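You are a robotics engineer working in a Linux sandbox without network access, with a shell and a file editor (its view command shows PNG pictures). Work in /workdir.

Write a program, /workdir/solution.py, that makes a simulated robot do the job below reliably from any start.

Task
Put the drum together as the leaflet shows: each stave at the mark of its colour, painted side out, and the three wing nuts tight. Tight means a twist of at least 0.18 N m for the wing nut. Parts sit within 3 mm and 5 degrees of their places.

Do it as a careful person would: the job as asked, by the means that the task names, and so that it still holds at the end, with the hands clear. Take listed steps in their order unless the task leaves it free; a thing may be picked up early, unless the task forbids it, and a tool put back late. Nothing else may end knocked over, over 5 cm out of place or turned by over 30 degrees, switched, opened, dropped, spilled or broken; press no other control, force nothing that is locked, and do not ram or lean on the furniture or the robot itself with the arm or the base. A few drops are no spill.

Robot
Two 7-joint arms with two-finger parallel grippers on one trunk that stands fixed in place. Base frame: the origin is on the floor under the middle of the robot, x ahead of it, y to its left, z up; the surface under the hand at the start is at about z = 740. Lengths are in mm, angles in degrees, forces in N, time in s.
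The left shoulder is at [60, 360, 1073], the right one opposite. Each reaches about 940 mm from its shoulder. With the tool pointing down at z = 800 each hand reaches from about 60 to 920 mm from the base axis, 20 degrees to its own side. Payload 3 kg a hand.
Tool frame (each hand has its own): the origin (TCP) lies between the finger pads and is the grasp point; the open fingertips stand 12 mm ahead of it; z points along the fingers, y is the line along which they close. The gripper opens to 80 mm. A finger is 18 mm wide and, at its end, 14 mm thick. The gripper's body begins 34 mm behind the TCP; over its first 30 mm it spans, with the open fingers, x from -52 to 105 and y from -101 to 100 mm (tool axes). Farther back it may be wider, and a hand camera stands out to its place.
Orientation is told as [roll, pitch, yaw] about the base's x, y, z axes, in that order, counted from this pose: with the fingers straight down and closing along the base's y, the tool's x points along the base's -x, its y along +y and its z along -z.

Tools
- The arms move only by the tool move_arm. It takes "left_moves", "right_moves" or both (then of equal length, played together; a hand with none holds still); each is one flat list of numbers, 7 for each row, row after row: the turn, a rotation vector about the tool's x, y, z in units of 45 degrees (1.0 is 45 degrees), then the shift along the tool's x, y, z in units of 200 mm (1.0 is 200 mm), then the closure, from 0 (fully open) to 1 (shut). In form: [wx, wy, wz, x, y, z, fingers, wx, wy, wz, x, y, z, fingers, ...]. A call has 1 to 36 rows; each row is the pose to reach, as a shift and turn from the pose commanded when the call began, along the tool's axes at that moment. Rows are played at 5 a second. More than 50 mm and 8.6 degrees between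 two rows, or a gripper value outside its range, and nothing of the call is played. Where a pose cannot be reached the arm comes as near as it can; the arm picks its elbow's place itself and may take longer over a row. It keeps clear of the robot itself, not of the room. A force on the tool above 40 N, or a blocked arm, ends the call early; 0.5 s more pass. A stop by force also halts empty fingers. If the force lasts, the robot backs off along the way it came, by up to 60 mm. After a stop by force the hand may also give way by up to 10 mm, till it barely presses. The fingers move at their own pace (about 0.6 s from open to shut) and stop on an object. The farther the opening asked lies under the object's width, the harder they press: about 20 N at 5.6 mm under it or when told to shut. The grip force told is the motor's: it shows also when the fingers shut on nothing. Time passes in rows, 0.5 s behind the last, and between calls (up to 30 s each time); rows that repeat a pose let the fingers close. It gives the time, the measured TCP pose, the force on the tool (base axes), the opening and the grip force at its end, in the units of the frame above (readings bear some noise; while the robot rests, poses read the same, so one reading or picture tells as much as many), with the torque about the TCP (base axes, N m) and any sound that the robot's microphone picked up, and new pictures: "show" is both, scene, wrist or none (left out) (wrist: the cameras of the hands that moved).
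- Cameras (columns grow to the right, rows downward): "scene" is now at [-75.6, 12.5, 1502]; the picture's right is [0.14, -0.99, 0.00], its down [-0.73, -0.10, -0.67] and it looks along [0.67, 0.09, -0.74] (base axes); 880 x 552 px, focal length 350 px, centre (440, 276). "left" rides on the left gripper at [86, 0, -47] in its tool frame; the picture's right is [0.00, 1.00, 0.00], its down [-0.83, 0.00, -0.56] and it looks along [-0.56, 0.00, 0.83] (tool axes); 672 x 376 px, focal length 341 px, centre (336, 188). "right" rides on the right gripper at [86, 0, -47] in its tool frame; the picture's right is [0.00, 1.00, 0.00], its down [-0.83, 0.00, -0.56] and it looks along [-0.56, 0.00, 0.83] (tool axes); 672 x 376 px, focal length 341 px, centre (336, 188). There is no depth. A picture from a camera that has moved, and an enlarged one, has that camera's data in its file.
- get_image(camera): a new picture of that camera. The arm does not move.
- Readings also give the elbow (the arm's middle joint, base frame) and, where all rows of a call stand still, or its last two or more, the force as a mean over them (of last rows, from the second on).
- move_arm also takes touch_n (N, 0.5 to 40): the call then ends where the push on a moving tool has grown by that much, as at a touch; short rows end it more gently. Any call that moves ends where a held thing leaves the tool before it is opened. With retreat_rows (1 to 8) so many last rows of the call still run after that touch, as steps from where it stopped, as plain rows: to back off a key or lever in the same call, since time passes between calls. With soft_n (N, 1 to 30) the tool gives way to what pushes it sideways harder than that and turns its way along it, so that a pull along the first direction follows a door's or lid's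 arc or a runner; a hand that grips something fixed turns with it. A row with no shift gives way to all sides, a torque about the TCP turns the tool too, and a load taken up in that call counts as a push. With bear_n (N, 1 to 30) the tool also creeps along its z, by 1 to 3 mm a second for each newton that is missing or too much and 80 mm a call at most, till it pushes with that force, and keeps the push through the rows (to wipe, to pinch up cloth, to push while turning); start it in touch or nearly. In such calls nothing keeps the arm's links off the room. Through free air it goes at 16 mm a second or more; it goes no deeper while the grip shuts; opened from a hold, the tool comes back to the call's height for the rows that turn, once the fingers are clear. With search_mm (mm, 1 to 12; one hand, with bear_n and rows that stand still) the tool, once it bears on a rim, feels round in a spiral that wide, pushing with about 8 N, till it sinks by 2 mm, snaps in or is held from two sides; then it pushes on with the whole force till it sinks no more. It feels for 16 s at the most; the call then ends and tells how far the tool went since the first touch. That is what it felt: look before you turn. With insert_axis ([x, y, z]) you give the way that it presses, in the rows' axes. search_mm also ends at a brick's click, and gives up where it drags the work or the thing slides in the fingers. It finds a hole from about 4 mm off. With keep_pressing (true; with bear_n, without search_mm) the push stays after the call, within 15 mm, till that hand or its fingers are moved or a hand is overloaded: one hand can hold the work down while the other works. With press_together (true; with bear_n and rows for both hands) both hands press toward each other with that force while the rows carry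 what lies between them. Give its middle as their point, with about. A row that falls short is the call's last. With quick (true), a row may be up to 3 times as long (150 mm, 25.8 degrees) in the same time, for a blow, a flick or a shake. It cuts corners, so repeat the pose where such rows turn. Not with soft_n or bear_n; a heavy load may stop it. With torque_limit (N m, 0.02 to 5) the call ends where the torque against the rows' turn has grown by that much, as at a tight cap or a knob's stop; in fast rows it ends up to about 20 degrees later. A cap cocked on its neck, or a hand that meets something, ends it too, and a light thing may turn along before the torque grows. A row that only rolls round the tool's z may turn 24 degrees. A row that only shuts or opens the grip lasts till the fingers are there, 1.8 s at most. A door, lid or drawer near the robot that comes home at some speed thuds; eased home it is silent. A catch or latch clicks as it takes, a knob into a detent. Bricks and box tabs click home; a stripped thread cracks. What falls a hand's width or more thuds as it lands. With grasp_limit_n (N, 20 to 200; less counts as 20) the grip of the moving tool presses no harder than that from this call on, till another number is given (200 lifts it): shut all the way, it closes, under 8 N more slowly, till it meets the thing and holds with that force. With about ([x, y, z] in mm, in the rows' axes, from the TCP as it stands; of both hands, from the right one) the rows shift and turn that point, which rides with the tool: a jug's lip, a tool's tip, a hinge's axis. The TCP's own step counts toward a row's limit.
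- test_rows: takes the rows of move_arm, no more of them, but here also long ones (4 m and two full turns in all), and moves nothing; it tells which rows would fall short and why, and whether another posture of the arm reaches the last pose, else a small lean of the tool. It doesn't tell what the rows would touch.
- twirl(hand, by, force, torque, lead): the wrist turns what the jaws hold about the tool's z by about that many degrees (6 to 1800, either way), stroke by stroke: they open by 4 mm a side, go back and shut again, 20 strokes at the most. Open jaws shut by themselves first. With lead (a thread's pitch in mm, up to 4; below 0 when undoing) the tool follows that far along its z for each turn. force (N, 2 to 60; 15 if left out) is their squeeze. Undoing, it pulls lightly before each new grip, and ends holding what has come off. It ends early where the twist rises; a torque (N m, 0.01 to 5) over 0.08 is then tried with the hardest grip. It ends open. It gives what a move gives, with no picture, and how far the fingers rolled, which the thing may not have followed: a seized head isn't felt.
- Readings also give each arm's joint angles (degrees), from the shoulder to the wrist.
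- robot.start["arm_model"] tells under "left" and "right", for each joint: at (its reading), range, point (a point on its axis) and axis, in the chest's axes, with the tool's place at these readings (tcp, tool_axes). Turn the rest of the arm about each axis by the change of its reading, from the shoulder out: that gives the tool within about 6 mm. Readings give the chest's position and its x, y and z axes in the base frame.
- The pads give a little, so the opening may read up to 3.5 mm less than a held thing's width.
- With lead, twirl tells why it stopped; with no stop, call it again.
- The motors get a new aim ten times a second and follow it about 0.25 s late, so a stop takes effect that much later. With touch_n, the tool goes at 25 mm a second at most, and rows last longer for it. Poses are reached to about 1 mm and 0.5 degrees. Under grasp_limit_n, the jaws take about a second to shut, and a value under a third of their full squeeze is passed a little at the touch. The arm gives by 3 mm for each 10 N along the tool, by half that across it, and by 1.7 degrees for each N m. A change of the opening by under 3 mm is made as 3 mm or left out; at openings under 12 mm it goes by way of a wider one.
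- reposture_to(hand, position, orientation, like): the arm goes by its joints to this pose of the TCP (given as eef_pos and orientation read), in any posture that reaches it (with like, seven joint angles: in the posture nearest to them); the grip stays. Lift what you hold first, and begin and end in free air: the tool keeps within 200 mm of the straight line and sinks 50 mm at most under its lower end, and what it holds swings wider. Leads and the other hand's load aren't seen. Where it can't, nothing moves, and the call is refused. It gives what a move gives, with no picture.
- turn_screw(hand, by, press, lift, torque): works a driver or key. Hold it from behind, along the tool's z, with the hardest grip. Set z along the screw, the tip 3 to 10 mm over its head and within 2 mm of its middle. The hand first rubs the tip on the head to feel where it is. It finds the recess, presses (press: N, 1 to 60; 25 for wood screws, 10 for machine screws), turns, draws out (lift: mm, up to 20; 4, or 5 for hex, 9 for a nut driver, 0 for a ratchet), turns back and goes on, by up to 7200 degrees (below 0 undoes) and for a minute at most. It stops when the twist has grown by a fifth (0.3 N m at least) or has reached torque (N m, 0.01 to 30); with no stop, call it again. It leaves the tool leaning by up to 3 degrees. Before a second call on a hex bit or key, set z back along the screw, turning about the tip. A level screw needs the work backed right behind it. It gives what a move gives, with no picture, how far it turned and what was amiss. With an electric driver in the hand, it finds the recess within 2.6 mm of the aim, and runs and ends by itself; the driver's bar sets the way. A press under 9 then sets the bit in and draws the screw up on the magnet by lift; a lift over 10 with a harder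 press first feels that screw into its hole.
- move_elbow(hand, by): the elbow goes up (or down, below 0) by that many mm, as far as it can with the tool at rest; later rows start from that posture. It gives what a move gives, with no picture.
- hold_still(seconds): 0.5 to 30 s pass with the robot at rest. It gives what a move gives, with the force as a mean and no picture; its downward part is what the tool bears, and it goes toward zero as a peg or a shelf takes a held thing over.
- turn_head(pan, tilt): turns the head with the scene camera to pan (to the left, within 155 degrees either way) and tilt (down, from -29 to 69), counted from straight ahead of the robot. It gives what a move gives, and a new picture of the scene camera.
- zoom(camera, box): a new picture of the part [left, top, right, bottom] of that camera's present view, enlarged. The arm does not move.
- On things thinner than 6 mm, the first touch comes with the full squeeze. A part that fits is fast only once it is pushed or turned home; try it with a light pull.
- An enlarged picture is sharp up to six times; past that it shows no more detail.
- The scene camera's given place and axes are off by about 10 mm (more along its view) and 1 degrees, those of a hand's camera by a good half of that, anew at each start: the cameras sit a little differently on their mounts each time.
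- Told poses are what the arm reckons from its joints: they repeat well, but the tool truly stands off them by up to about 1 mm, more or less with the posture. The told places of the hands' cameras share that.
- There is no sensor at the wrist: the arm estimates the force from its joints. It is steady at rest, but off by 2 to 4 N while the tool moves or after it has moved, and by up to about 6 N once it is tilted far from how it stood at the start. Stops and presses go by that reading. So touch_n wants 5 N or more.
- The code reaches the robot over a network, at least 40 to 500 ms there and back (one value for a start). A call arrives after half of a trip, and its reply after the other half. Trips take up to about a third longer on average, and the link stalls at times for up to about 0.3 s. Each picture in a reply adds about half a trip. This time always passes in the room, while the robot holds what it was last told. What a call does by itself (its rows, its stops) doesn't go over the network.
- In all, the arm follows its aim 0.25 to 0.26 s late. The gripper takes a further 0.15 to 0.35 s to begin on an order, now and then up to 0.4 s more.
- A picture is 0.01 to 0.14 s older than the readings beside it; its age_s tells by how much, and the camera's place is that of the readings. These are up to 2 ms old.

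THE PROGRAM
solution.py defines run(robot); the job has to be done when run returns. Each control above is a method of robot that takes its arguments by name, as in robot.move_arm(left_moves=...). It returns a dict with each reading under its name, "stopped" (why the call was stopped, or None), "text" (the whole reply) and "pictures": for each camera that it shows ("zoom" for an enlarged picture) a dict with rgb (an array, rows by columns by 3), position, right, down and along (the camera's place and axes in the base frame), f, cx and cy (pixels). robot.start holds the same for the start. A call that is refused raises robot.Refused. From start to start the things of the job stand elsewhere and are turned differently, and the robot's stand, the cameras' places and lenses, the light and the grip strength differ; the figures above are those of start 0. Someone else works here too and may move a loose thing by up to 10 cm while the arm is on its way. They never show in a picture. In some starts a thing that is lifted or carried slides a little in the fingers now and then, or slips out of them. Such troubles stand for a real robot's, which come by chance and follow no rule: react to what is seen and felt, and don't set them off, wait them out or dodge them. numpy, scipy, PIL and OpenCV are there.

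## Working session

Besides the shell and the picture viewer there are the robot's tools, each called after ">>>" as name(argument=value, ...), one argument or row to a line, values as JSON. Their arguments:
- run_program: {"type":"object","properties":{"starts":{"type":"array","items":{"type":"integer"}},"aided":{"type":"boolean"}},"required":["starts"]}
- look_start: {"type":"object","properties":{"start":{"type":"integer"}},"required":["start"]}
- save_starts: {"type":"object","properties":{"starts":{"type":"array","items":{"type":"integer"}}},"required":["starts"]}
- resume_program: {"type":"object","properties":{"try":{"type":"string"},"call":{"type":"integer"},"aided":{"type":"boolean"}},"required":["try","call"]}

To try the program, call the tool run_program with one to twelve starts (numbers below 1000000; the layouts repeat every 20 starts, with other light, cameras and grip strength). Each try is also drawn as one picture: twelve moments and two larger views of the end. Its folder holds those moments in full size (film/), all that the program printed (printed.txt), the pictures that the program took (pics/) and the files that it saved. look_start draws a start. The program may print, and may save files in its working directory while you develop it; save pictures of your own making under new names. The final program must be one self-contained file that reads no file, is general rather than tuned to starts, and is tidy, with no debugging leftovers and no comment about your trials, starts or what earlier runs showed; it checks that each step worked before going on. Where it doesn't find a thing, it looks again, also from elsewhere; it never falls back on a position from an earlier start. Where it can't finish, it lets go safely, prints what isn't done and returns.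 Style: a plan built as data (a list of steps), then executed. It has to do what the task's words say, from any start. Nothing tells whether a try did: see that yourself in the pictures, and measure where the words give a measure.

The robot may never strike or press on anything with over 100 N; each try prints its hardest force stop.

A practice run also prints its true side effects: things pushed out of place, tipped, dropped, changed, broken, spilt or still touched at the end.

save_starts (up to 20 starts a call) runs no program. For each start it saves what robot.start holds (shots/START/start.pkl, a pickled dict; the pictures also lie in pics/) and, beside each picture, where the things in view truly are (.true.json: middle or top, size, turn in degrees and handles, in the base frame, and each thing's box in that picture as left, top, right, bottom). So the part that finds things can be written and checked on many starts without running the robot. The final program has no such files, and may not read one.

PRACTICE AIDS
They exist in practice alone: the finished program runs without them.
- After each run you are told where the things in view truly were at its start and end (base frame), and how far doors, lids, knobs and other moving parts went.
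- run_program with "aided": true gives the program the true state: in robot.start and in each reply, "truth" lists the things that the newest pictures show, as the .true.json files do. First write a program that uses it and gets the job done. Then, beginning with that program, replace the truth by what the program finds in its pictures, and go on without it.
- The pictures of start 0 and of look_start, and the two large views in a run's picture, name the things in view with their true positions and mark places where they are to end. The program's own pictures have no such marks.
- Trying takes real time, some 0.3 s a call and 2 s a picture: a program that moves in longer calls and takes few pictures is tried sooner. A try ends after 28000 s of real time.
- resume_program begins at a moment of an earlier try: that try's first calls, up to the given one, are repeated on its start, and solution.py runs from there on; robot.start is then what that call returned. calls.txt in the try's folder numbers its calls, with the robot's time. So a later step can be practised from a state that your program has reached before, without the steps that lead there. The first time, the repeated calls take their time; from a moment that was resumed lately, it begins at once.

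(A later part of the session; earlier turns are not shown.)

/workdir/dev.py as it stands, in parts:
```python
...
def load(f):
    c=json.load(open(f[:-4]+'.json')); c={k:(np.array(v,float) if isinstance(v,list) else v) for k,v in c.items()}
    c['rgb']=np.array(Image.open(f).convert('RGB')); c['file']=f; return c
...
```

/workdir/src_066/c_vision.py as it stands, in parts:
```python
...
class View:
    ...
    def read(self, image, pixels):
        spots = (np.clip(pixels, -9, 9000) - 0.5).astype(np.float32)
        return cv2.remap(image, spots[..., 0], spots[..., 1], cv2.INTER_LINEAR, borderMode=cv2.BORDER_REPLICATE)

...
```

View /workdir/v/a.png

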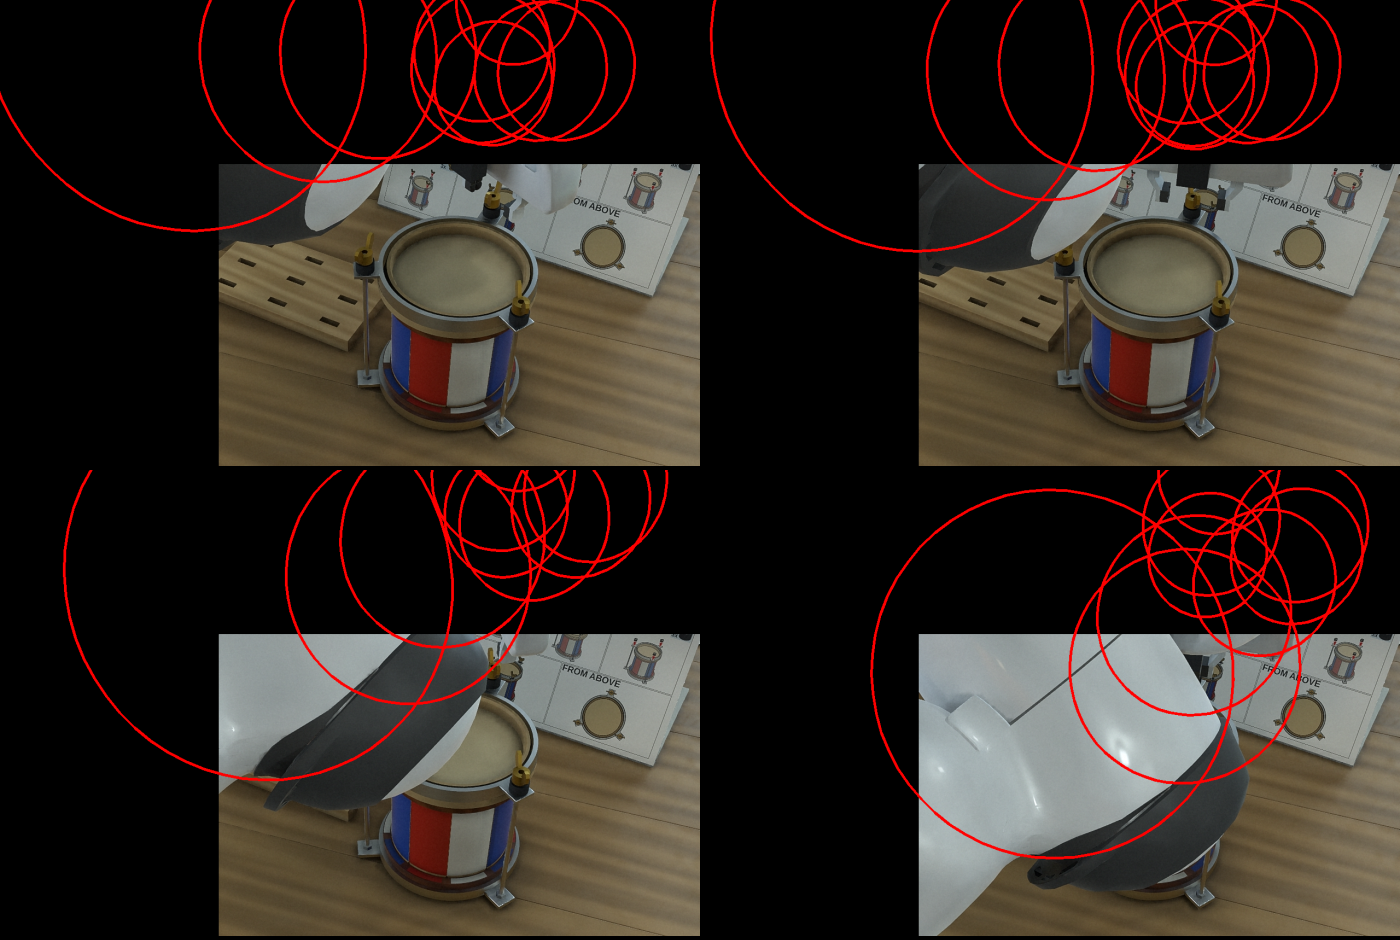

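```bash
cd /workdir && cat > t85.py <<'E'
import pickle,glob,re,numpy as np
for run in sorted(glob.glob('runs/067_*')+glob.glob('runs/063_*')):
    calls=[]
    with open(run+'/calls.pkl','rb') as f:
        pickle.load(f)
        while True:
            try: calls.append(pickle.load(f))
            except Exception: break
    L=open(run+'/log.txt').read(); m=re.search(r'step 18 .*call (\d+)',L); n=int(m.group(1)) if m else 10**6
    out=[]
    for h,s in('left',1),('right',-1):
        rs=[(i,c[2]) for i,c in enumerate(calls) if c[0]=='move_arm' and h+'_moves' in c[1] and not isinstance(c[2],str)]
        a=[abs(r[h+'_joint angles'][2]) for i,r in rs if i<n and r[h+'_eef_pos'][2]<1000]; b=[(abs(r[h+'_joint angles'][2]),s*r[h+'_elbow'][1]) for i,r in rs if i>=n and r[h+'_eef_pos'][2]<1000]
        out.append(f"{h[0]}: before {np.mean(np.array(a)>70):.2f} max {max(a):.0f}"+(f" nuts n={len(b)} {np.mean(np.array(b)[:,0]>70):.2f} max {max(x[0] for x in b):.0f} elbow y {min(x[1] for x in b):.0f}" if b else ''))
    print(run[-3:],' | '.join(out),'repost',sum(c[0]=='reposture_to' for c in calls))
E
python t85.py
```

```text
154 l: before 0.01 max 72 nuts n=317 0.00 max 44 elbow y 198 | r: before 0.00 max 50 repost 8
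155 l: before 0.00 max 37 nuts n=209 0.00 max 43 elbow y 259 | r: before 0.00 max 45 nuts n=95 0.00 max 48 elbow y 104 repost 13
156 l: before 0.04 max 83 | r: before 0.00 max 48 nuts n=316 0.00 max 35 elbow y 164 repost 12
157 l: before 0.00 max 57 | r: before 0.00 max 50 nuts n=329 0.00 max 40 elbow y 176 repost 11
158 l: before 0.00 max 86 | r: before 0.00 max 43 repost 11
159 l: before 0.01 max 83 nuts n=314 0.00 max 51 elbow y 254 | r: before 0.00 max 67 repost 21
160 l: before 0.00 max 73 nuts n=314 0.00 max 65 elbow y 241 | r: before 0.00 max 59 repost 7
161 l: before 0.06 max 130 nuts n=386 0.00 max 53 elbow y 235 | r: before 0.00 max 63 repost 4
162 l: before 0.00 max 60 nuts n=323 0.00 max 61 elbow y 223 | r: before 0.01 max 74 repost 5
163 l: before 0.00 max 34 nuts n=292 0.00 max 48 elbow y 205 | r: before 0.00 max 58 repost 1
164 l: before 0.00 max 17 | r: before 0.08 max 117 nuts n=326 0.00 max 42 elbow y 102 repost 2
165 l: before 0.00 max 52 | r: before 0.01 max 75 repost 26
166 l: before 0.00 max 51 nuts n=51 1.00 max 148 elbow y 142 | r: before 0.00 max 54 nuts n=90 0.00 max 27 elbow y 107 repost 0
167 l: before 0.00 max 30 nuts n=331 0.00 max 45 elbow y 201 | r: before 0.00 max 50 repost 1
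168 l: before 0.00 max 61 nuts n=319 0.00 max 54 elbow y 214 | r: before 0.00 max 61 repost 2
169 l: before 0.00 max 66 nuts n=319 0.00 max 42 elbow y 260 | r: before 0.00 max 62 repost 2
```

```bash
cd /workdir && awk '/== step 2 red stave call 106/{f=1} f{print; n++} n>62{exit}' runs/067_start165/log.txt | grep -v "^  # .* [lr] [0-9]*  t .*w 79\|spot [rbnh][iuoe][nfoa]\|spot nut" | cut -c1-215 | head -48; cat src/e_find.py | sed -n 1,215p
```

```text
== step 2 red stave call 106 t 214.1
  first_move red stave [755. 278. 889. -11. -13.  95.] 3.64 left grasp [  0.   8.  -3.  28. -27.  87.] ('stage', [425.0, -67.0, 788.0, -52.0, -58.0, 83.0])  (4.1s)
  # 107 l 23  t 247.2 [748.5, 262.1, 997.3] [-13.3, -2.3, -94.7] F [-0.1, 1.1, 1.4] M [-0.02, -0.16, -0.16] w 57.8 0.0 
  # 108 l 12  t 250.2 [751.9, 280.2, 997.1] [-0.2, -20.0, -173.9] F [-0.6, 0.9, -0.2] M [-0.1, -0.08, -0.14] w 57.8 0.0 
  # 109 l 3  t 251.5 [760.2, 279.4, 920.4] [-0.3, -20.0, -173.8] F [-0.6, 0.3, 0.5] M [0.06, -0.14, -0.11] w 57.8 0.0 
  spot red stave 0.64 at [755.57 277.91 888.96] moved [ 0.69 -0.54  0.18] [ 1.88 -0.4  -5.42] (0.1s)
  # 111 l 2  t 253.0 [758.3, 277.4, 908.0] [0.3, -20.0, -179.4] F [1.0, 0.5, 2.1] M [0.02, 0.01, -0.1] w 57.8 0.0 
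  # 112 l 7 {'touch_n': 7.0} t 255.0 [749.6, 278.9, 884.1] [0.3, -20.0, -179.3] F [0.0, -0.4, 1.9] M [0.12, -0.03, -0.11] w 57.8 0.1 
  # 113 l 2  t 257.0 [749.5, 278.9, 883.9] [-0.2, -20.0, -179.1] F [-0.8, 0.3, 1.9] M [-0.04, -0.14, -0.19] w 46.0 30.0 
  # 114 l 5 {'touch_n': 14} t 258.6 [749.2, 279.2, 908.6] [-0.2, -20.0, -179.1] F [-0.4, 0.0, -0.9] M [-0.07, -0.06, -0.36] w 46.0 29.9 
  # 115 l 22  t 264.0 [423.6, -65.9, 1029.4] [1.5, 34.2, -174.6] F [-0.3, 1.2, -0.2] M [-0.14, 0.05, -0.1] w 46.0 29.9 
  # 116 l 9  t 266.5 [426.5, -65.3, 804.2] [0.7, 34.5, -174.5] F [-0.7, -0.5, -0.2] M [-0.02, -0.09, 0.0] w 46.0 29.9 
  track_held 0.29 [0.73] moved [ 0.41 -0.16 -0.05  0.97 -0.79  2.77] (0.1s)
  # 118 l 5 {'touch_n': 7.0} t 268.8 [424.9, -67.5, 787.4] [4.1, 35.4, -171.1] F [0.5, -1.0, 0.2] M [-0.04, -0.1, 0.16] w 46.0 30.0 
  # 119 l 11 {'touch_n': 5} t 271.6 [425.2, -66.5, 777.2] [3.8, 34.7, -171.1] F [-0.3, 0.4, 1.6] M [-0.11, -0.07, 0.07] w 46.0 29.6 
  # 120 l 2  t 272.7 [425.2, -66.3, 777.8] [3.8, 34.4, -171.1] F [0.2, -0.6, -0.4] M [-0.03, 0.05, 0.06] w 46.0 29.5 
  # 121 l 2  t 274.1 [425.1, -66.3, 777.6] [4.0, 34.9, -171.0] F [-1.0, -1.7, -0.3] M [0.11, -0.08, 0.17] w 58.1 0.0 
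  # 122 l 5  t 275.8 [403.4, -67.2, 808.1] [4.0, 34.9, -171.0] F [-0.5, -1.5, -1.1] M [0.14, -0.12, -0.06] w 58.1 0.0 
== survey call 122 t 275.8
  # 123 l 32  t 283.0 [382.3, 548.7, 1101.7] [0.8, -2.4, -13.2] F [-0.1, 0.5, -0.2] M [-0.16, -0.14, -0.15] w 58.1 0.0 
  # 124 l 3  t 284.3 [379.7, 599.1, 1101.5] [0.0, 0.2, -0.1] F [0.1, -1.5, -0.6] M [0.06, -0.12, -0.14] w 58.1 0.0 
  track_base [630.29   5.21 740.07   0.     0.    -0.05] sup [0.71] scene off [ 0.  0.  0. -0.  0.  0.] (0.3s)
  track_rack [764.89 280.38 739.92   0.07   0.13  93.01] [764.89 280.38 739.92   0.07   0.13  93.01] (0.8s)
  # 131 l 17  t 291.4 [642.7, 93.7, 1100.7] [-0.1, 0.4, -96.8] F [-1.0, 0.6, 0.4] M [-0.03, -0.04, -0.07] w 80.2 0.0 
  # 132 l 4  t 292.8 [641.0, 91.8, 990.1] [0.0, -0.2, -96.7] F [-1.1, -0.3, 1.0] M [-0.05, -0.09, -0.1] w 80.2 0.1 
  # 134 l 19  t 297.6 [555.8, -42.4, 989.9] [0.1, 0.1, 33.0] F [0.2, 1.1, 1.3] M [-0.06, 0.13, -0.17] w 80.2 0.0 
  # 135 l 2  t 298.6 [556.7, -43.5, 989.6] [-0.2, -0.3, 32.9] F [-0.7, 0.7, 0.3] M [-0.11, -0.01, -0.16] w 80.2 0.0 
  spot blue stave 0.77 at [814.74 204.95 879.88] moved [-0.48 -0.06  0.01] [ 0.06 -0.24 -0.25] (0.1s)
  spot white stave 0.81 at [723.61 200.12 880.03] moved [ 0.06 -0.18 -0.01] [-0.01 -0.01 -0.12] (0.1s)
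  spot white stave 0.27 at [763.38 292.43 879.94] moved [-0.81  8.16 -0.02] [ 0.7   0.99 -8.28] (0.1s)
  spot white stave 0.21 at [755.72 290.9  880.31] moved [-8.47  6.64  0.35] [ 0.75  1.1  -3.87] (0.2s)
  spot blue stave 0.78 at [718.92 278.03 879.99] moved [ 0.07 -0.2  -0.01] [-0.03 -0.01 -0.09] (0.1s)
  spot white stave 0.67 at [807.12 360.6  879.8 ] moved [ 0.1  -0.19  0.02] [0.3  0.19 1.12] (0.1s)
  spot blue stave 0.81 at [760.7  358.25 879.82] moved [ 0.02 -0.23 -0.02] [ 0.13 -0.06  0.16] (0.1s)
  review ['red stave', 'white stave'] (1.9s)
  sightings stave 3 area [630.   5.] [(0.33, [485.0, -58.0, 748.0]), (0.33, [485.0, -58.0, 748.0]), (0.32, [492.0, -56.0, 753.0]), (0.3, [886.0, 56.0, 755.0])] (11.5s)
  find_missing [('red stave', None), ('white stave', None)] (11.5s)
  # 137 l 21  t 317.2 [377.2, 600.4, 1098.7] [0.1, 0.3, 0.2] F [-1.2, -0.9, -0.2] M [0.13, -0.17, -0.12] w 80.2 0.1 
  sightings stave 6 area [485. -58.] [(0.26, [486.0, -58.0, 746.0]), (0.26, [486.0, -58.0, 746.0]), (0.26, [486.0, -58.0, 746.0]), (0.23, [491.0, -57.0, 753.0])] (18.9s)
  # 149 l 20  t 361.3 [782.7, 169.4, 1101.8] [0.3, 0.2, -140.4] F [-1.6, 0.6, 0.8] M [-0.11, -0.13, -0.07] w 80.2 0.1 
  # 150 l 4  t 362.8 [784.2, 168.9, 984.7] [0.0, -0.1, -140.3] F [-0.3, 0.6, 0.7] M [-0.15, -0.07, 0.02] w 80.2 0.0 
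  # 153 l 14  t 366.7 [801.1, 132.7, 985.3] [-0.1, 0.0, -44.9] F [-1.3, 1.5, 1.3] M [-0.18, -0.12, -0.15] w 80.2 0.1 
  # 156 l 14  t 370.7 [742.2, 16.4, 985.4] [0.0, -0.2, 49.9] F [-0.3, -0.7, 0.1] M [0.06, -0.02, -0.14] w 80.2 0.1 
  # 157 l 2  t 371.7 [743.6, 16.6, 985.4] [0.0, -0.2, 49.9] F [-1.0, 0.9, 0.2] M [-0.19, -0.12, -0.07] w 80.2 0.1 
  sightings stave 6 area [886.  56.] [(0.52, [721.0, 200.0, 816.0]), (0.25, [908.0, 74.0, 810.0]), (0.19, [710.0, 278.0, 819.0]), (0.17, [812.0, 207.0, 813.0])] (15.6s)
  # 160 l 21  t 392.7 [382.2, 602.1, 1098.5] [-0.4, 0.1, -0.2] F [0.1, 0.4, 0.3] M [-0.05, -0.06, -0.08] w 80.2 0.0 
  # 161 l 1  t 393.6 [382.2, 602.5, 1100.4] [-0.3, 0.2, -0.1] F [-0.2, 0.5, 0.1] M [-0.08, -0.05, -0.21] w 80.2 0.1 
  # 163 l 6  t 397.9 [380.4, 599.6, 1100.0] [0.0, 0.1, 0.0] F [0.6, 0.2, 0.1] M [0.0, 0.14, -0.02] w 80.2 0.0 
# ---------------------------------------------------------------- finding things

TABLE = 740.0
AREA = np.array([[300, -500], [980, 620]], float)
SEAT_HEIGHTS = {"ring": 140, "head": 154, "hoop": 163}
FLAT = [4, 4, 1, 0.3, 0.3, 4]
LYING_NUT = [turn(pitch * Y) @ turn(roll * Z) for pitch, roll in ((90, 0), (118, 0), (90, 22), (90, -22))]
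RESTS = {"buffer": [np.eye(3), turn(90 * Y)], "nut": LYING_NUT + [np.eye(3), turn(180 * Y)]}
LEANS = {"buffer": [turn(pitch * Y) for pitch in (18, 36, 54, 72)],
         "nut": [turn(pitch * Y) @ turn(roll * Z) for pitch, roll in grid([25, 55, 85, 115, 150], span(75, 30))]}


def chart(view, height, step, area=AREA):
    """The picture as seen from above at that height: its points, their colours, and which are in sight."""
    xs, ys = (np.arange(low, high, step) for low, high in np.transpose(area))
    points = grid(xs, ys, height).reshape(len(xs), len(ys), 3)
    pixels = view.project(points)
    return points, view.read(view.rgb, pixels), view.inside(pixels)


def summits(points, values, size, least):
    found = (values == ndimage.maximum_filter(values, size)) & (values > least)
    return points[found][np.argsort(-values[found])]


def find_base(view, base):
    """Finds the base by its circle of marks, in a picture whose camera may be well off. Tells how well it shows."""
    points, image, seen = chart(view, TABLE + BASE_HEIGHT, 2.0)
    radius = np.hypot(*np.meshgrid(span(82, 2), span(82, 2)))
    marks, middle = (abs(radius - 55) < 5) | (abs(radius - 75) < 6), radius < 42
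    kernel = (marks / marks.sum() - 2 * middle / middle.sum()).astype(np.float32)
    paints = paint_map(image)
    shares = np.min([cv2.filter2D(((paints == k) & seen).astype(np.float32), -1, kernel) for k in range(2)], 0)
    found = [(0, base.pose)]
    for spot in summits(points, shares, 21, 0.02)[:6]:
        if max(f[0] for f in found) > 0.45:
            break
        toward = (at(view.pose) - spot) / (view.pose[2, 3] - spot[2])
        rests = [pose(toward * rise + TABLE * Z) for rise in span(30, 6)]
        frames = (pose(spot * [1, 1, 0] + grid(span(9, 3), span(9, 3), 0))[:, None, None] @ np.array(rests)[:, None]
                  @ spin(Z, span(18, 4))).reshape(-1, 4, 4)
        found += hunt([view], base, frames, 3, span(3, 1), [4, 4, 8, 1.5, 1.5, 4], [], 3)
    best = max(found, key=lambda f: f[0])[1]
    found = []
    for turned in 0, 40, 80:
        base.pose = best @ spin(Z, turned)
        found.append((sharpen([view], base, [4, 4, 8, 1.5, 1.5, 2], []), base.pose))
    quality, base.pose = max(found, key=lambda f: f[0])
    return quality


def lattice(area, step):
    return grid(*(np.arange(low, high, step) for low, high in np.transpose(area)))


def find_round(views, body, floor, others, area=AREA):
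    """Poses of the ring, the head or the hoop, as (support, pose), best first. One view finds it only where it lies flat."""
    places, others = lattice(area, 4.0), [b for b in others if b is not body]
    for thing in others:
        if thing.kind in WALLED + ("base",) and not thing.hand:
            places = places[np.linalg.norm(places - at(thing.pose)[:2], axis=1) > 140]
    turns = span(60, 2) if body.kind == "hoop" else [0]
    found = hunt(views, body, spread_out(shift(z=floor), places, [0]), 4, turns, FLAT, others, 5) if len(places) else []
    if len(views) > 1:
        starts = [frame for _, frame in found[:1]]
        if not found or found[0][0] < 0.6:
            starts += tilted_rounds(views, body, floor, others, area)
            starts += [b.pose @ shift(z=SEAT_HEIGHTS[body.kind]) for b in others if b.kind == "base"]
        found = [either_way_up(views, body, frame, others) for frame in starts]
    return sorted(found, key=lambda f: -f[0])


def without_ears(body, frame):
    return Body(body.kind, body.shape.where(lambda x, y, z: np.hypot(x, y) < 87), frame)


def relief_of(bodies, floor, area, step):
    """The height of the known things over each cell of the area. Nothing can lie on a leaflet."""
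    relief = np.full(np.int32((area[1] - area[0]) / step) + 2, floor)
    for body in (b for b in bodies if not b.hand):
        points = apply(body.pose, body.shape.cloud)
        cells = tuple(np.clip(np.int32((points[:, :2] - area[0]) / step), 0, np.array(relief.shape) - 1).T)
        np.maximum.at(relief, cells, 5000 if body.kind == "leaflet" else points[:, 2])
    return np.maximum(relief, ndimage.maximum_filter(relief * (relief == 5000), 3))


def round_scores(views, wall, frames, blur, most):
    """The views' scores together. One that sees the part edge on counts for little, as any straight edge would do."""
    faces = [abs((unit(at(frames) - at(view.pose)) * frames[:, :3, 2]).sum(1)) for view in views]
    return sum(scores(view, wall, frames, blur, most=most) * np.minimum(face / 0.35, 1) for view, face in zip(views, faces))


def tilted_rounds(views, body, floor, others, area, step=8.0):
    """The likeliest poses of a round part at any tilt, with its lowest point on the table or set down on what is known."""
    wall, places, wide = without_ears(body, body.pose), lattice(area, step), area + [[-120], [120]]
    relief, rim = relief_of(others, floor, wide, step), Shape(cloud=np.concatenate([polar(80, span(180, 12), z) for z in (0, 20)]))
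    frames, values = [], []
    for tilt in range(0, 181 if body.kind == "head" else 91, 10):
        for way in np.linspace(0, 360, max(round(36 * np.sin(np.radians(tilt))), 1), endpoint=False):
            rest = resting(rim, turn(tilt * polar(1, way)), floor)
            under = apply(rest, rim.cloud)
            cells = np.int32((places[:, None] + under[:, :2] - wide[0]) / step)
            sunk = np.sort(relief[cells[..., 0], cells[..., 1]] - under[:, 2])
            on_table = np.column_stack([places, np.zeros(len(places))])[sunk[:, -14] < 15]
            on_things = np.column_stack([places, sunk[:, -3]])[(sunk[:, -3] > 6) & (sunk[:, -3] < 210) & (abs(tilt - 90) > 35)]
            tries = pose(np.vstack([on_table, on_things])) @ rest
            merit = round_scores(views, wall, tries, 4.5, 40)
            best = np.argsort(-merit)[:20]
            frames.append(tries[best])
            values.append(merit[best])
    around = grid(*[span(4, 4)] * 6)
    starts = peaks(np.concatenate(frames), np.concatenate(values), 40, 10, rim.cloud[::9])
    frames = np.reshape([varied(frame, pose(middle_of(body, frame)), around) for frame in starts], (-1, 4, 4))
    return peaks(frames, round_scores(views, wall, frames, 2, 100), 5, 14, [[0, 0, 10], [0, 0, 70]])


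def either_way_up(views, body, frame, others):
    """Fits a round part that is about in that pose, or upside down in it. Returns the best (support, pose)."""
    found, middle = [], shift(z=body.shape.cloud.mean(0)[2])
    sights = [pose(at(frame @ middle), turn(swing(Z, at(frame @ middle) - at(view.pose)))) for view in views]
    for over in 0, 180:
        wall = without_ears(body, frame @ middle @ spin(X, over) @ inv(middle))
        frames = np.concatenate([varied(wall.pose, sight, grid(0, 0, span(27, 3), span(6, 3), span(6, 3), 0)) for sight in sights])
        wall.pose = frames[round_scores(views, wall, frames, 1.8, 120).argmax()]
        sharpen(views, wall, [4, 4, 4, 5, 5, 5], others, (5, 2.5, 1.5))
        turned = wall.pose @ spin(Z, span(60, 1.5) if body.kind == "hoop" else [0])
        whole = Body(body.kind, body.shape, turned[sum(scores(view, body, turned, 1.5, most=500) for view in views).argmax()])
        quality = sharpen(views, whole, [2, 2, 2, 2, 2, 2], others, (2, 1, 0.8))
        facing_most = max(abs(sight[:3, 2] @ whole.pose[:3, 2]) for sight in sights)
        found.append((quality * min(sum(len(view.showing(whole, others)) for view in views) / 300, facing_most / 0.35, 1), whole.pose))
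    return max(found, key=lambda f: f[0])


def likeness(view, kind, height, area):
    """Where, seen from above, the picture is brassier (nut) or blacker (buffer) than its surroundings."""
    points, image, seen = chart(view, height, 1.5, np.array(area) + [[-40], [40]])
    ground, image = cv2.medianBlur(image, 51), cv2.GaussianBlur(image, (0, 0), 0.8)
    if kind == "nut":
        like = (tint(image)[..., 1] < tint(ground)[..., 1] - 0.22) & (tint(image)[..., 0] > 0)
    else:
        like = (abs(tint(image)).max(-1) < 0.25) & (image.max(-1) < 0.8 * ground.max(-1))
    return points, cv2.GaussianBlur((like & seen).astype(np.float32), (0, 0), 5.5 if kind == "nut" else 4)


def find_small(views, body, floor, others, area=AREA, most=14):
    """Places where a buffer or a nut may lie, as (support, pose), best first. In a small area it may lean, too."""
    rest, spots = [b for b in others if b is not body], []
    for view in views:
        points, like = likeness(view, body.kind, floor + 8, area)
        seen = summits(points, like, 17, 0.2 if body.kind == "nut" else 0.35)
        seen = seen[((seen[:, :2] > area[0]) & (seen[:, :2] < area[1])).all(1) & ~view.hidden(seen + 8 * Z, rest)]
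        spots += [spot for spot in seen[:most // len(views)] if all(norm(spot - s) > 6 for s in spots)]
    found = []
    for spot in spots:
        places, best = spot[:2] + grid(span(8, 1.6), span(8, 1.6)), (0, None)
        for attitudes in RESTS[body.kind], LEANS[body.kind]:
            frames = spread_out([resting(body.shape, axes, floor) for axes in attitudes], places, np.arange(0, 360, 9))
            for _, frame in hunt(views, body, frames, 1.6, span(4, 2), [2, 2, 1, 4, 4, 4], rest, 4):
                best = max(best, (support_in_each(views, body, frame, rest), frame), key=lambda f: f[0])
            if best[0] > 0.62 or np.ptp(area, axis=0).max() > 100:
                break
        if best[0] and any(has_colour(view, body, best[1]) for view in views):
            found.append(best)
    return sorted(found, key=lambda f: -f[0])


def support_in_each(views, body, frame, others):
    """How well a small part shows if each view may have it a little elsewhere, as the cameras do not quite agree."""
    probes = [Body(body.kind, body.shape, frame) for _ in views]
    counts = [len(view.showing(probe, others)) for view, probe in zip(views, probes)]
    return sum(count * sharpen([view], probe, [1.5, 1.5, 1.5, 1, 1, 1], others, (3, 1.5, 0.8)[2 * (len(views) == 1):])
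               for view, probe, count in zip(views, probes, counts) if count) / max(sum(counts), 1)


def has_colour(view, body, frame):
    """Whether the view shows brass where a nut in that pose would be, or black where a buffer would."""
    points = apply(frame, 0.3 * body.shape.cloud.mean(0) + 0.7 * body.shape.cloud)
    colours, ground = (view.read(view.rgb, view.project(p)[None])[0] for p in (points, points.mean(0) + polar(26, span(180, 10))))
    red, blue = tint(colours).T
    match = (blue < -0.7) & (red < 0.6) if body.kind == "nut" else colours.max(1) < 0.62 * np.median(ground.max(1))
    return match.mean() > 0.3


def straight_edges(views, heights, area, leaflets):
    """For each straight edge of each view that is not print: the pairs of ends that it may have at those pairs of heights."""
    for view in views:
        view.field(1)
        lines = cv2.HoughLinesP(np.uint8(view.fields[0].any(2)), 1, np.pi / 180, 20, minLineLength=28, maxLineGap=5)
        for line in np.reshape([] if lines is None else lines, (-1, 2, 2)) + 0.5:
            ends = np.stack([view.on_level(line[k], heights[:, k:k + 1]) for k in (0, 1)], 1)
            length = np.linalg.norm(ends[:, 1] - ends[:, 0], axis=1)
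            ends = ends[(length > 22) & (length < 140) & ((ends[..., :2] > area[0]) & (ends[..., :2] < area[1])).all((1, 2))]
            ends = ends[~view.hidden(ends.mean(1) + 20 * unit(ends.mean(1) - at(view.pose)), leaflets)]
            if len(ends):
                yield ends


def along_edge(first, last, offsets):
    """Poses of a stave that runs along the line between two points, with those offsets from it and one end anywhere beyond."""
    slides = span(max(STAVE_LENGTH - norm(last - first), 0) / 2, 6) + STAVE_LENGTH / 2
    return pose([[x, y, z] for x, y in offsets for z in slides])


def lying_staves(views, floor, area, leaflets):
    """Poses of a stave that lies on a face, on the table or on low things, along any edge that one view shows."""
    for first, last in itertools.chain.from_iterable(straight_edges(views, grid(*[floor + np.arange(5, 36, 10)] * 2), area, leaflets)):
        way = unit(last - first)
        across = unit(np.cross(Z, way))
        yield pose((first + last) / 2, np.column_stack([across, np.cross(way, across), way])) \
            @ along_edge(first, last, grid([-24, -20, 20, 24], 0.5))


def leaning_staves(views, floor, area, leaflets, count=60):
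    """Poses of a stave along the edges in space on which the views agree best."""
    along, found, kept = np.linspace(0.05, 0.95, 10)[:, None], [], []
```

```bash
cd /workdir && wc -l src/*.py && ls && sed -n 1,400p src/e_find.py | sed -n 200,400p
```

```text
   125 src/a_geom.py
   163 src/b_shapes.py
   353 src/c_vision.py
   310 src/d_arm.py
   300 src/e_find.py
   394 src/f_bench.py
   586 src/g_moves.py
   521 src/h_work.py
  2752 total
ba0.py
ba1.py
ba2.py
build.py
coarse0.pkl
coarse1.pkl
dev.py
ds.pkl
ds.py
dv.py
e1.py
e2.py
e3.py
e4.py
e5.py
e6.py
e7.py
ed.py
g1.py
g2.py
g3.py
g4.py
g5.py
g6.py
he0.npy
he1.npy
hooks.py
lg.py
lib0.py
lib1.py
lq.py
ls2.py
mont.py
o0.txt
o1.txt
o2.txt
o3.txt
o4.txt
p1.py
p2.py
p3.py
p_under.py
patch.py
pics
rp.py
runs
s0.txt
s1.txt
shots
sim.py
solution.py
src
src_039
src_043
src_049
src_052
src_054
src_063
src_066
src_bak1
src_v1
start0
t1.py
t2.py
t20.py
t21.py
t22.py
t23.py
t24.py
t25.py
t26.py
t27.py
t28.py
t29.py
t3.py
t30.py
t31.py
t32.py
t33.py
t34.py
t35.py
t36.py
t37.py
t4.py
t40.py
t41.py
t42.py
t43.py
t44.py
t45.py
t46.py
t47.py
t48.py
t49.py
t5.py
t50.py
t50o.py
t51.py
t52.py
t53.py
t54.py
t55.py
t56.py
t57.py
t58.py
t59.py
t6.py
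t60.py
t61.py
t62.py
t63.py
t64.py
t65.py
t66.py
t67.py
t68.py
t69.py
t7.py
t70.py
t71.py
t72.py
t73.py
t80.py
t81.py
t82.py
t83.py
t84.py
t85.py
tl.py
tools_show.py
tq.py
trk.py
v
    slides = span(max(STAVE_LENGTH - norm(last - first), 0) / 2, 6) + STAVE_LENGTH / 2
    return pose([[x, y, z] for x, y in offsets for z in slides])


def lying_staves(views, floor, area, leaflets):
    """Poses of a stave that lies on a face, on the table or on low things, along any edge that one view shows."""
    for first, last in itertools.chain.from_iterable(straight_edges(views, grid(*[floor + np.arange(5, 36, 10)] * 2), area, leaflets)):
        way = unit(last - first)
        across = unit(np.cross(Z, way))
        yield pose((first + last) / 2, np.column_stack([across, np.cross(way, across), way])) \
            @ along_edge(first, last, grid([-24, -20, 20, 24], 0.5))


def leaning_staves(views, floor, area, leaflets, count=60):
    """Poses of a stave along the edges in space on which the views agree best."""
    along, found, kept = np.linspace(0.05, 0.95, 10)[:, None], [], []
    for ends in straight_edges(views, grid(*[floor + np.arange(1, 240, 4.0)] * 2), area, leaflets):
        agree = [view.agreement(ends[:, :1] * (1 - along) + ends[:, 1:] * along, 2) for view in views]
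        merit = (np.sum(agree, 0) - np.max(agree, 0)) * np.sqrt(np.linalg.norm(ends[:, 1] - ends[:, 0], axis=1))
        found.append((merit.max(), ends[merit.argmax()]))
    for _, ends in sorted(found, key=lambda f: -f[0]):
        if len(kept) < count and all(np.linalg.norm(np.cross(ends - k[0], unit(k[1] - k[0])), axis=1).max() > 4 for k in kept):
            kept.append(ends)
    for first, last in kept:
        corners = along_edge(first, last, ((-20.9, 5.5), (20.9, 5.5), (-23.4, -1.4), (23.4, -1.4)))
        for way in last - first, first - last:
            yield pose((first + last) / 2, turn(swing(Z, way))) @ spin(Z, span(180, 10)[1:])[:, None] @ corners


def standing_staves(others):
    """Poses of a stave that stands in or on a slot of the base or of the rack."""
    for body in others:
        slots = {"base": BASE_SLOTS, "rack": RACK_SLOTS}.get(body.kind)
        if slots is not None:
            yield body.pose @ slots[:, None] @ varied(np.eye(4), np.eye(4), grid(span(3, 3), span(3, 3), [0, TENON], 0, 0, span(8, 8)))


def steady(frames, others, floor):
    """In which poses a stave could stay: over the table, not in a leaflet, and borne under its middle or on both sides of it."""
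    points = (frames[:, :3, :3] @ grid(span(20, 20), 0, np.arange(-132, 1, 12)).T + frames[:, :3, 3:]).transpose(0, 2, 1)
    good = points[..., 2].min(1) > floor - 6
    for leaflet in (b for b in others if b.kind == "leaflet"):
        local = apply(inv(leaflet.pose @ spin(Y, LEAFLET_LEAN)), points[:, ::5])
        good &= ((local[..., 0] > 6) & (abs(local[..., 1]) < 200)).sum(1) < 2
    points, things = points[good], cKDTree(np.concatenate([apply(b.pose, b.shape.cloud) for b in others if b.kind != "leaflet"]))
    touch = (points[..., 2] < floor + 10) | (things.query(points, distance_upper_bound=14)[0] < 14)
    along = ((points - points.mean(1, keepdims=True))[..., :2] * unit(frames[good, None, :2, 2])).sum(2)
    good[good] = (touch & (along < 15)).any(1) & (touch & (along > -15)).any(1)
    return good


def find_stave(views, stave, floor, others, area):
    """Poses in which a stave may stand, lean or lie, as (support, pose), best first."""
    leaflets, starts = [b for b in others if b.kind == "leaflet"], []
    for source in lying_staves(views, floor, area, leaflets), leaning_staves(views, floor, area, leaflets), standing_staves(others):
        frames = np.concatenate([np.reshape(f, (-1, 4, 4)) for f in (stave.pose, *source)])
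        frames = frames[steady(frames, others, floor)]
        values = np.sort([scores(view, stave, frames, 2.5, most=90) for view in views], 0)[-2:].sum(0)
        starts += peaks(frames, values, 4, 20, [[0, 0, -60]])
    found = [flipped(views, frame, floor, others) for frame in [stave.pose] + starts]
    return sorted(found, key=lambda f: -f[0])


def flipped(views, frame, floor, others):
    """Fits a stave that is about in that pose, with either end and either face first. Returns the best (support, pose)."""
    found = []
    for end, face in grid([0, 180], [0, 180]):
        stave = Body("stave", STAVE, frame @ shift(z=-60) @ spin(X, end) @ spin(Z, face) @ shift(z=60))
        quality = sharpen(views, stave, [4, 4, 4, 6, 6, 6], others, (6, 3, 1.5, 0.8))
        quality *= min(sum(len(view.showing(stave, others)) for view in views) / 150, 1) * paint_agreement(views, stave, others)
        found.append((quality * (1 if steady(stave.pose[None], others, floor)[0] else 0.7), stave.pose))
    return max(found, key=lambda f: f[0])


def paints_seen(views, stave, others):
    """The paints that the views show on the stave's outer side, top end, inner side and tenon, unless they see it edge on."""
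    depths = np.arange(-100, 0, 8)
    outer = (polar(69.6, span(12, 6) + 90) - 63.5 * Y + depths[:, None, None] * Z).reshape(-1, 3)
    faces = (outer, Y), (grid(span(15, 3), span(2, 2), 0.5), Z), (grid(span(14, 7), -6, depths), Y), \
        (grid(span(8, 4), [-3.8, 3.4], [-128, -124]), Y)
    seen = []
    for points, normal in faces:
        facing_views = [v for v in views if abs(unit(apply(inv(stave.pose), at(v.pose)) - points.mean(0)) @ normal) > 0.2]
        seen.append([paint for v in facing_views if (paint := paint_of(v.colour(apply(stave.pose, points), others + [stave])))])
    return seen


def paint_agreement(views, stave, others):
    """1 where the faces that should be painted are and the others are not, and less for each face that is otherwise."""
    faces = paints_seen(views, stave, others)
    return np.prod([0.75 + 0.25 * np.mean([(paint == "wood") == (k > 1) for paint in paints] or [1]) for k, paints in enumerate(faces)])


def stave_paint(views, stave, others):
    outer, top = paints_seen(views, stave, others)[:2]
    paints = [paint for paint in outer + outer + top if paint != "wood"]
    return max(paints, key=paints.count, default=None)


FINDERS = {"ring": find_round, "hoop": find_round, "head": find_round, "stave": find_stave, "buffer": find_small, "nut": find_small}
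```

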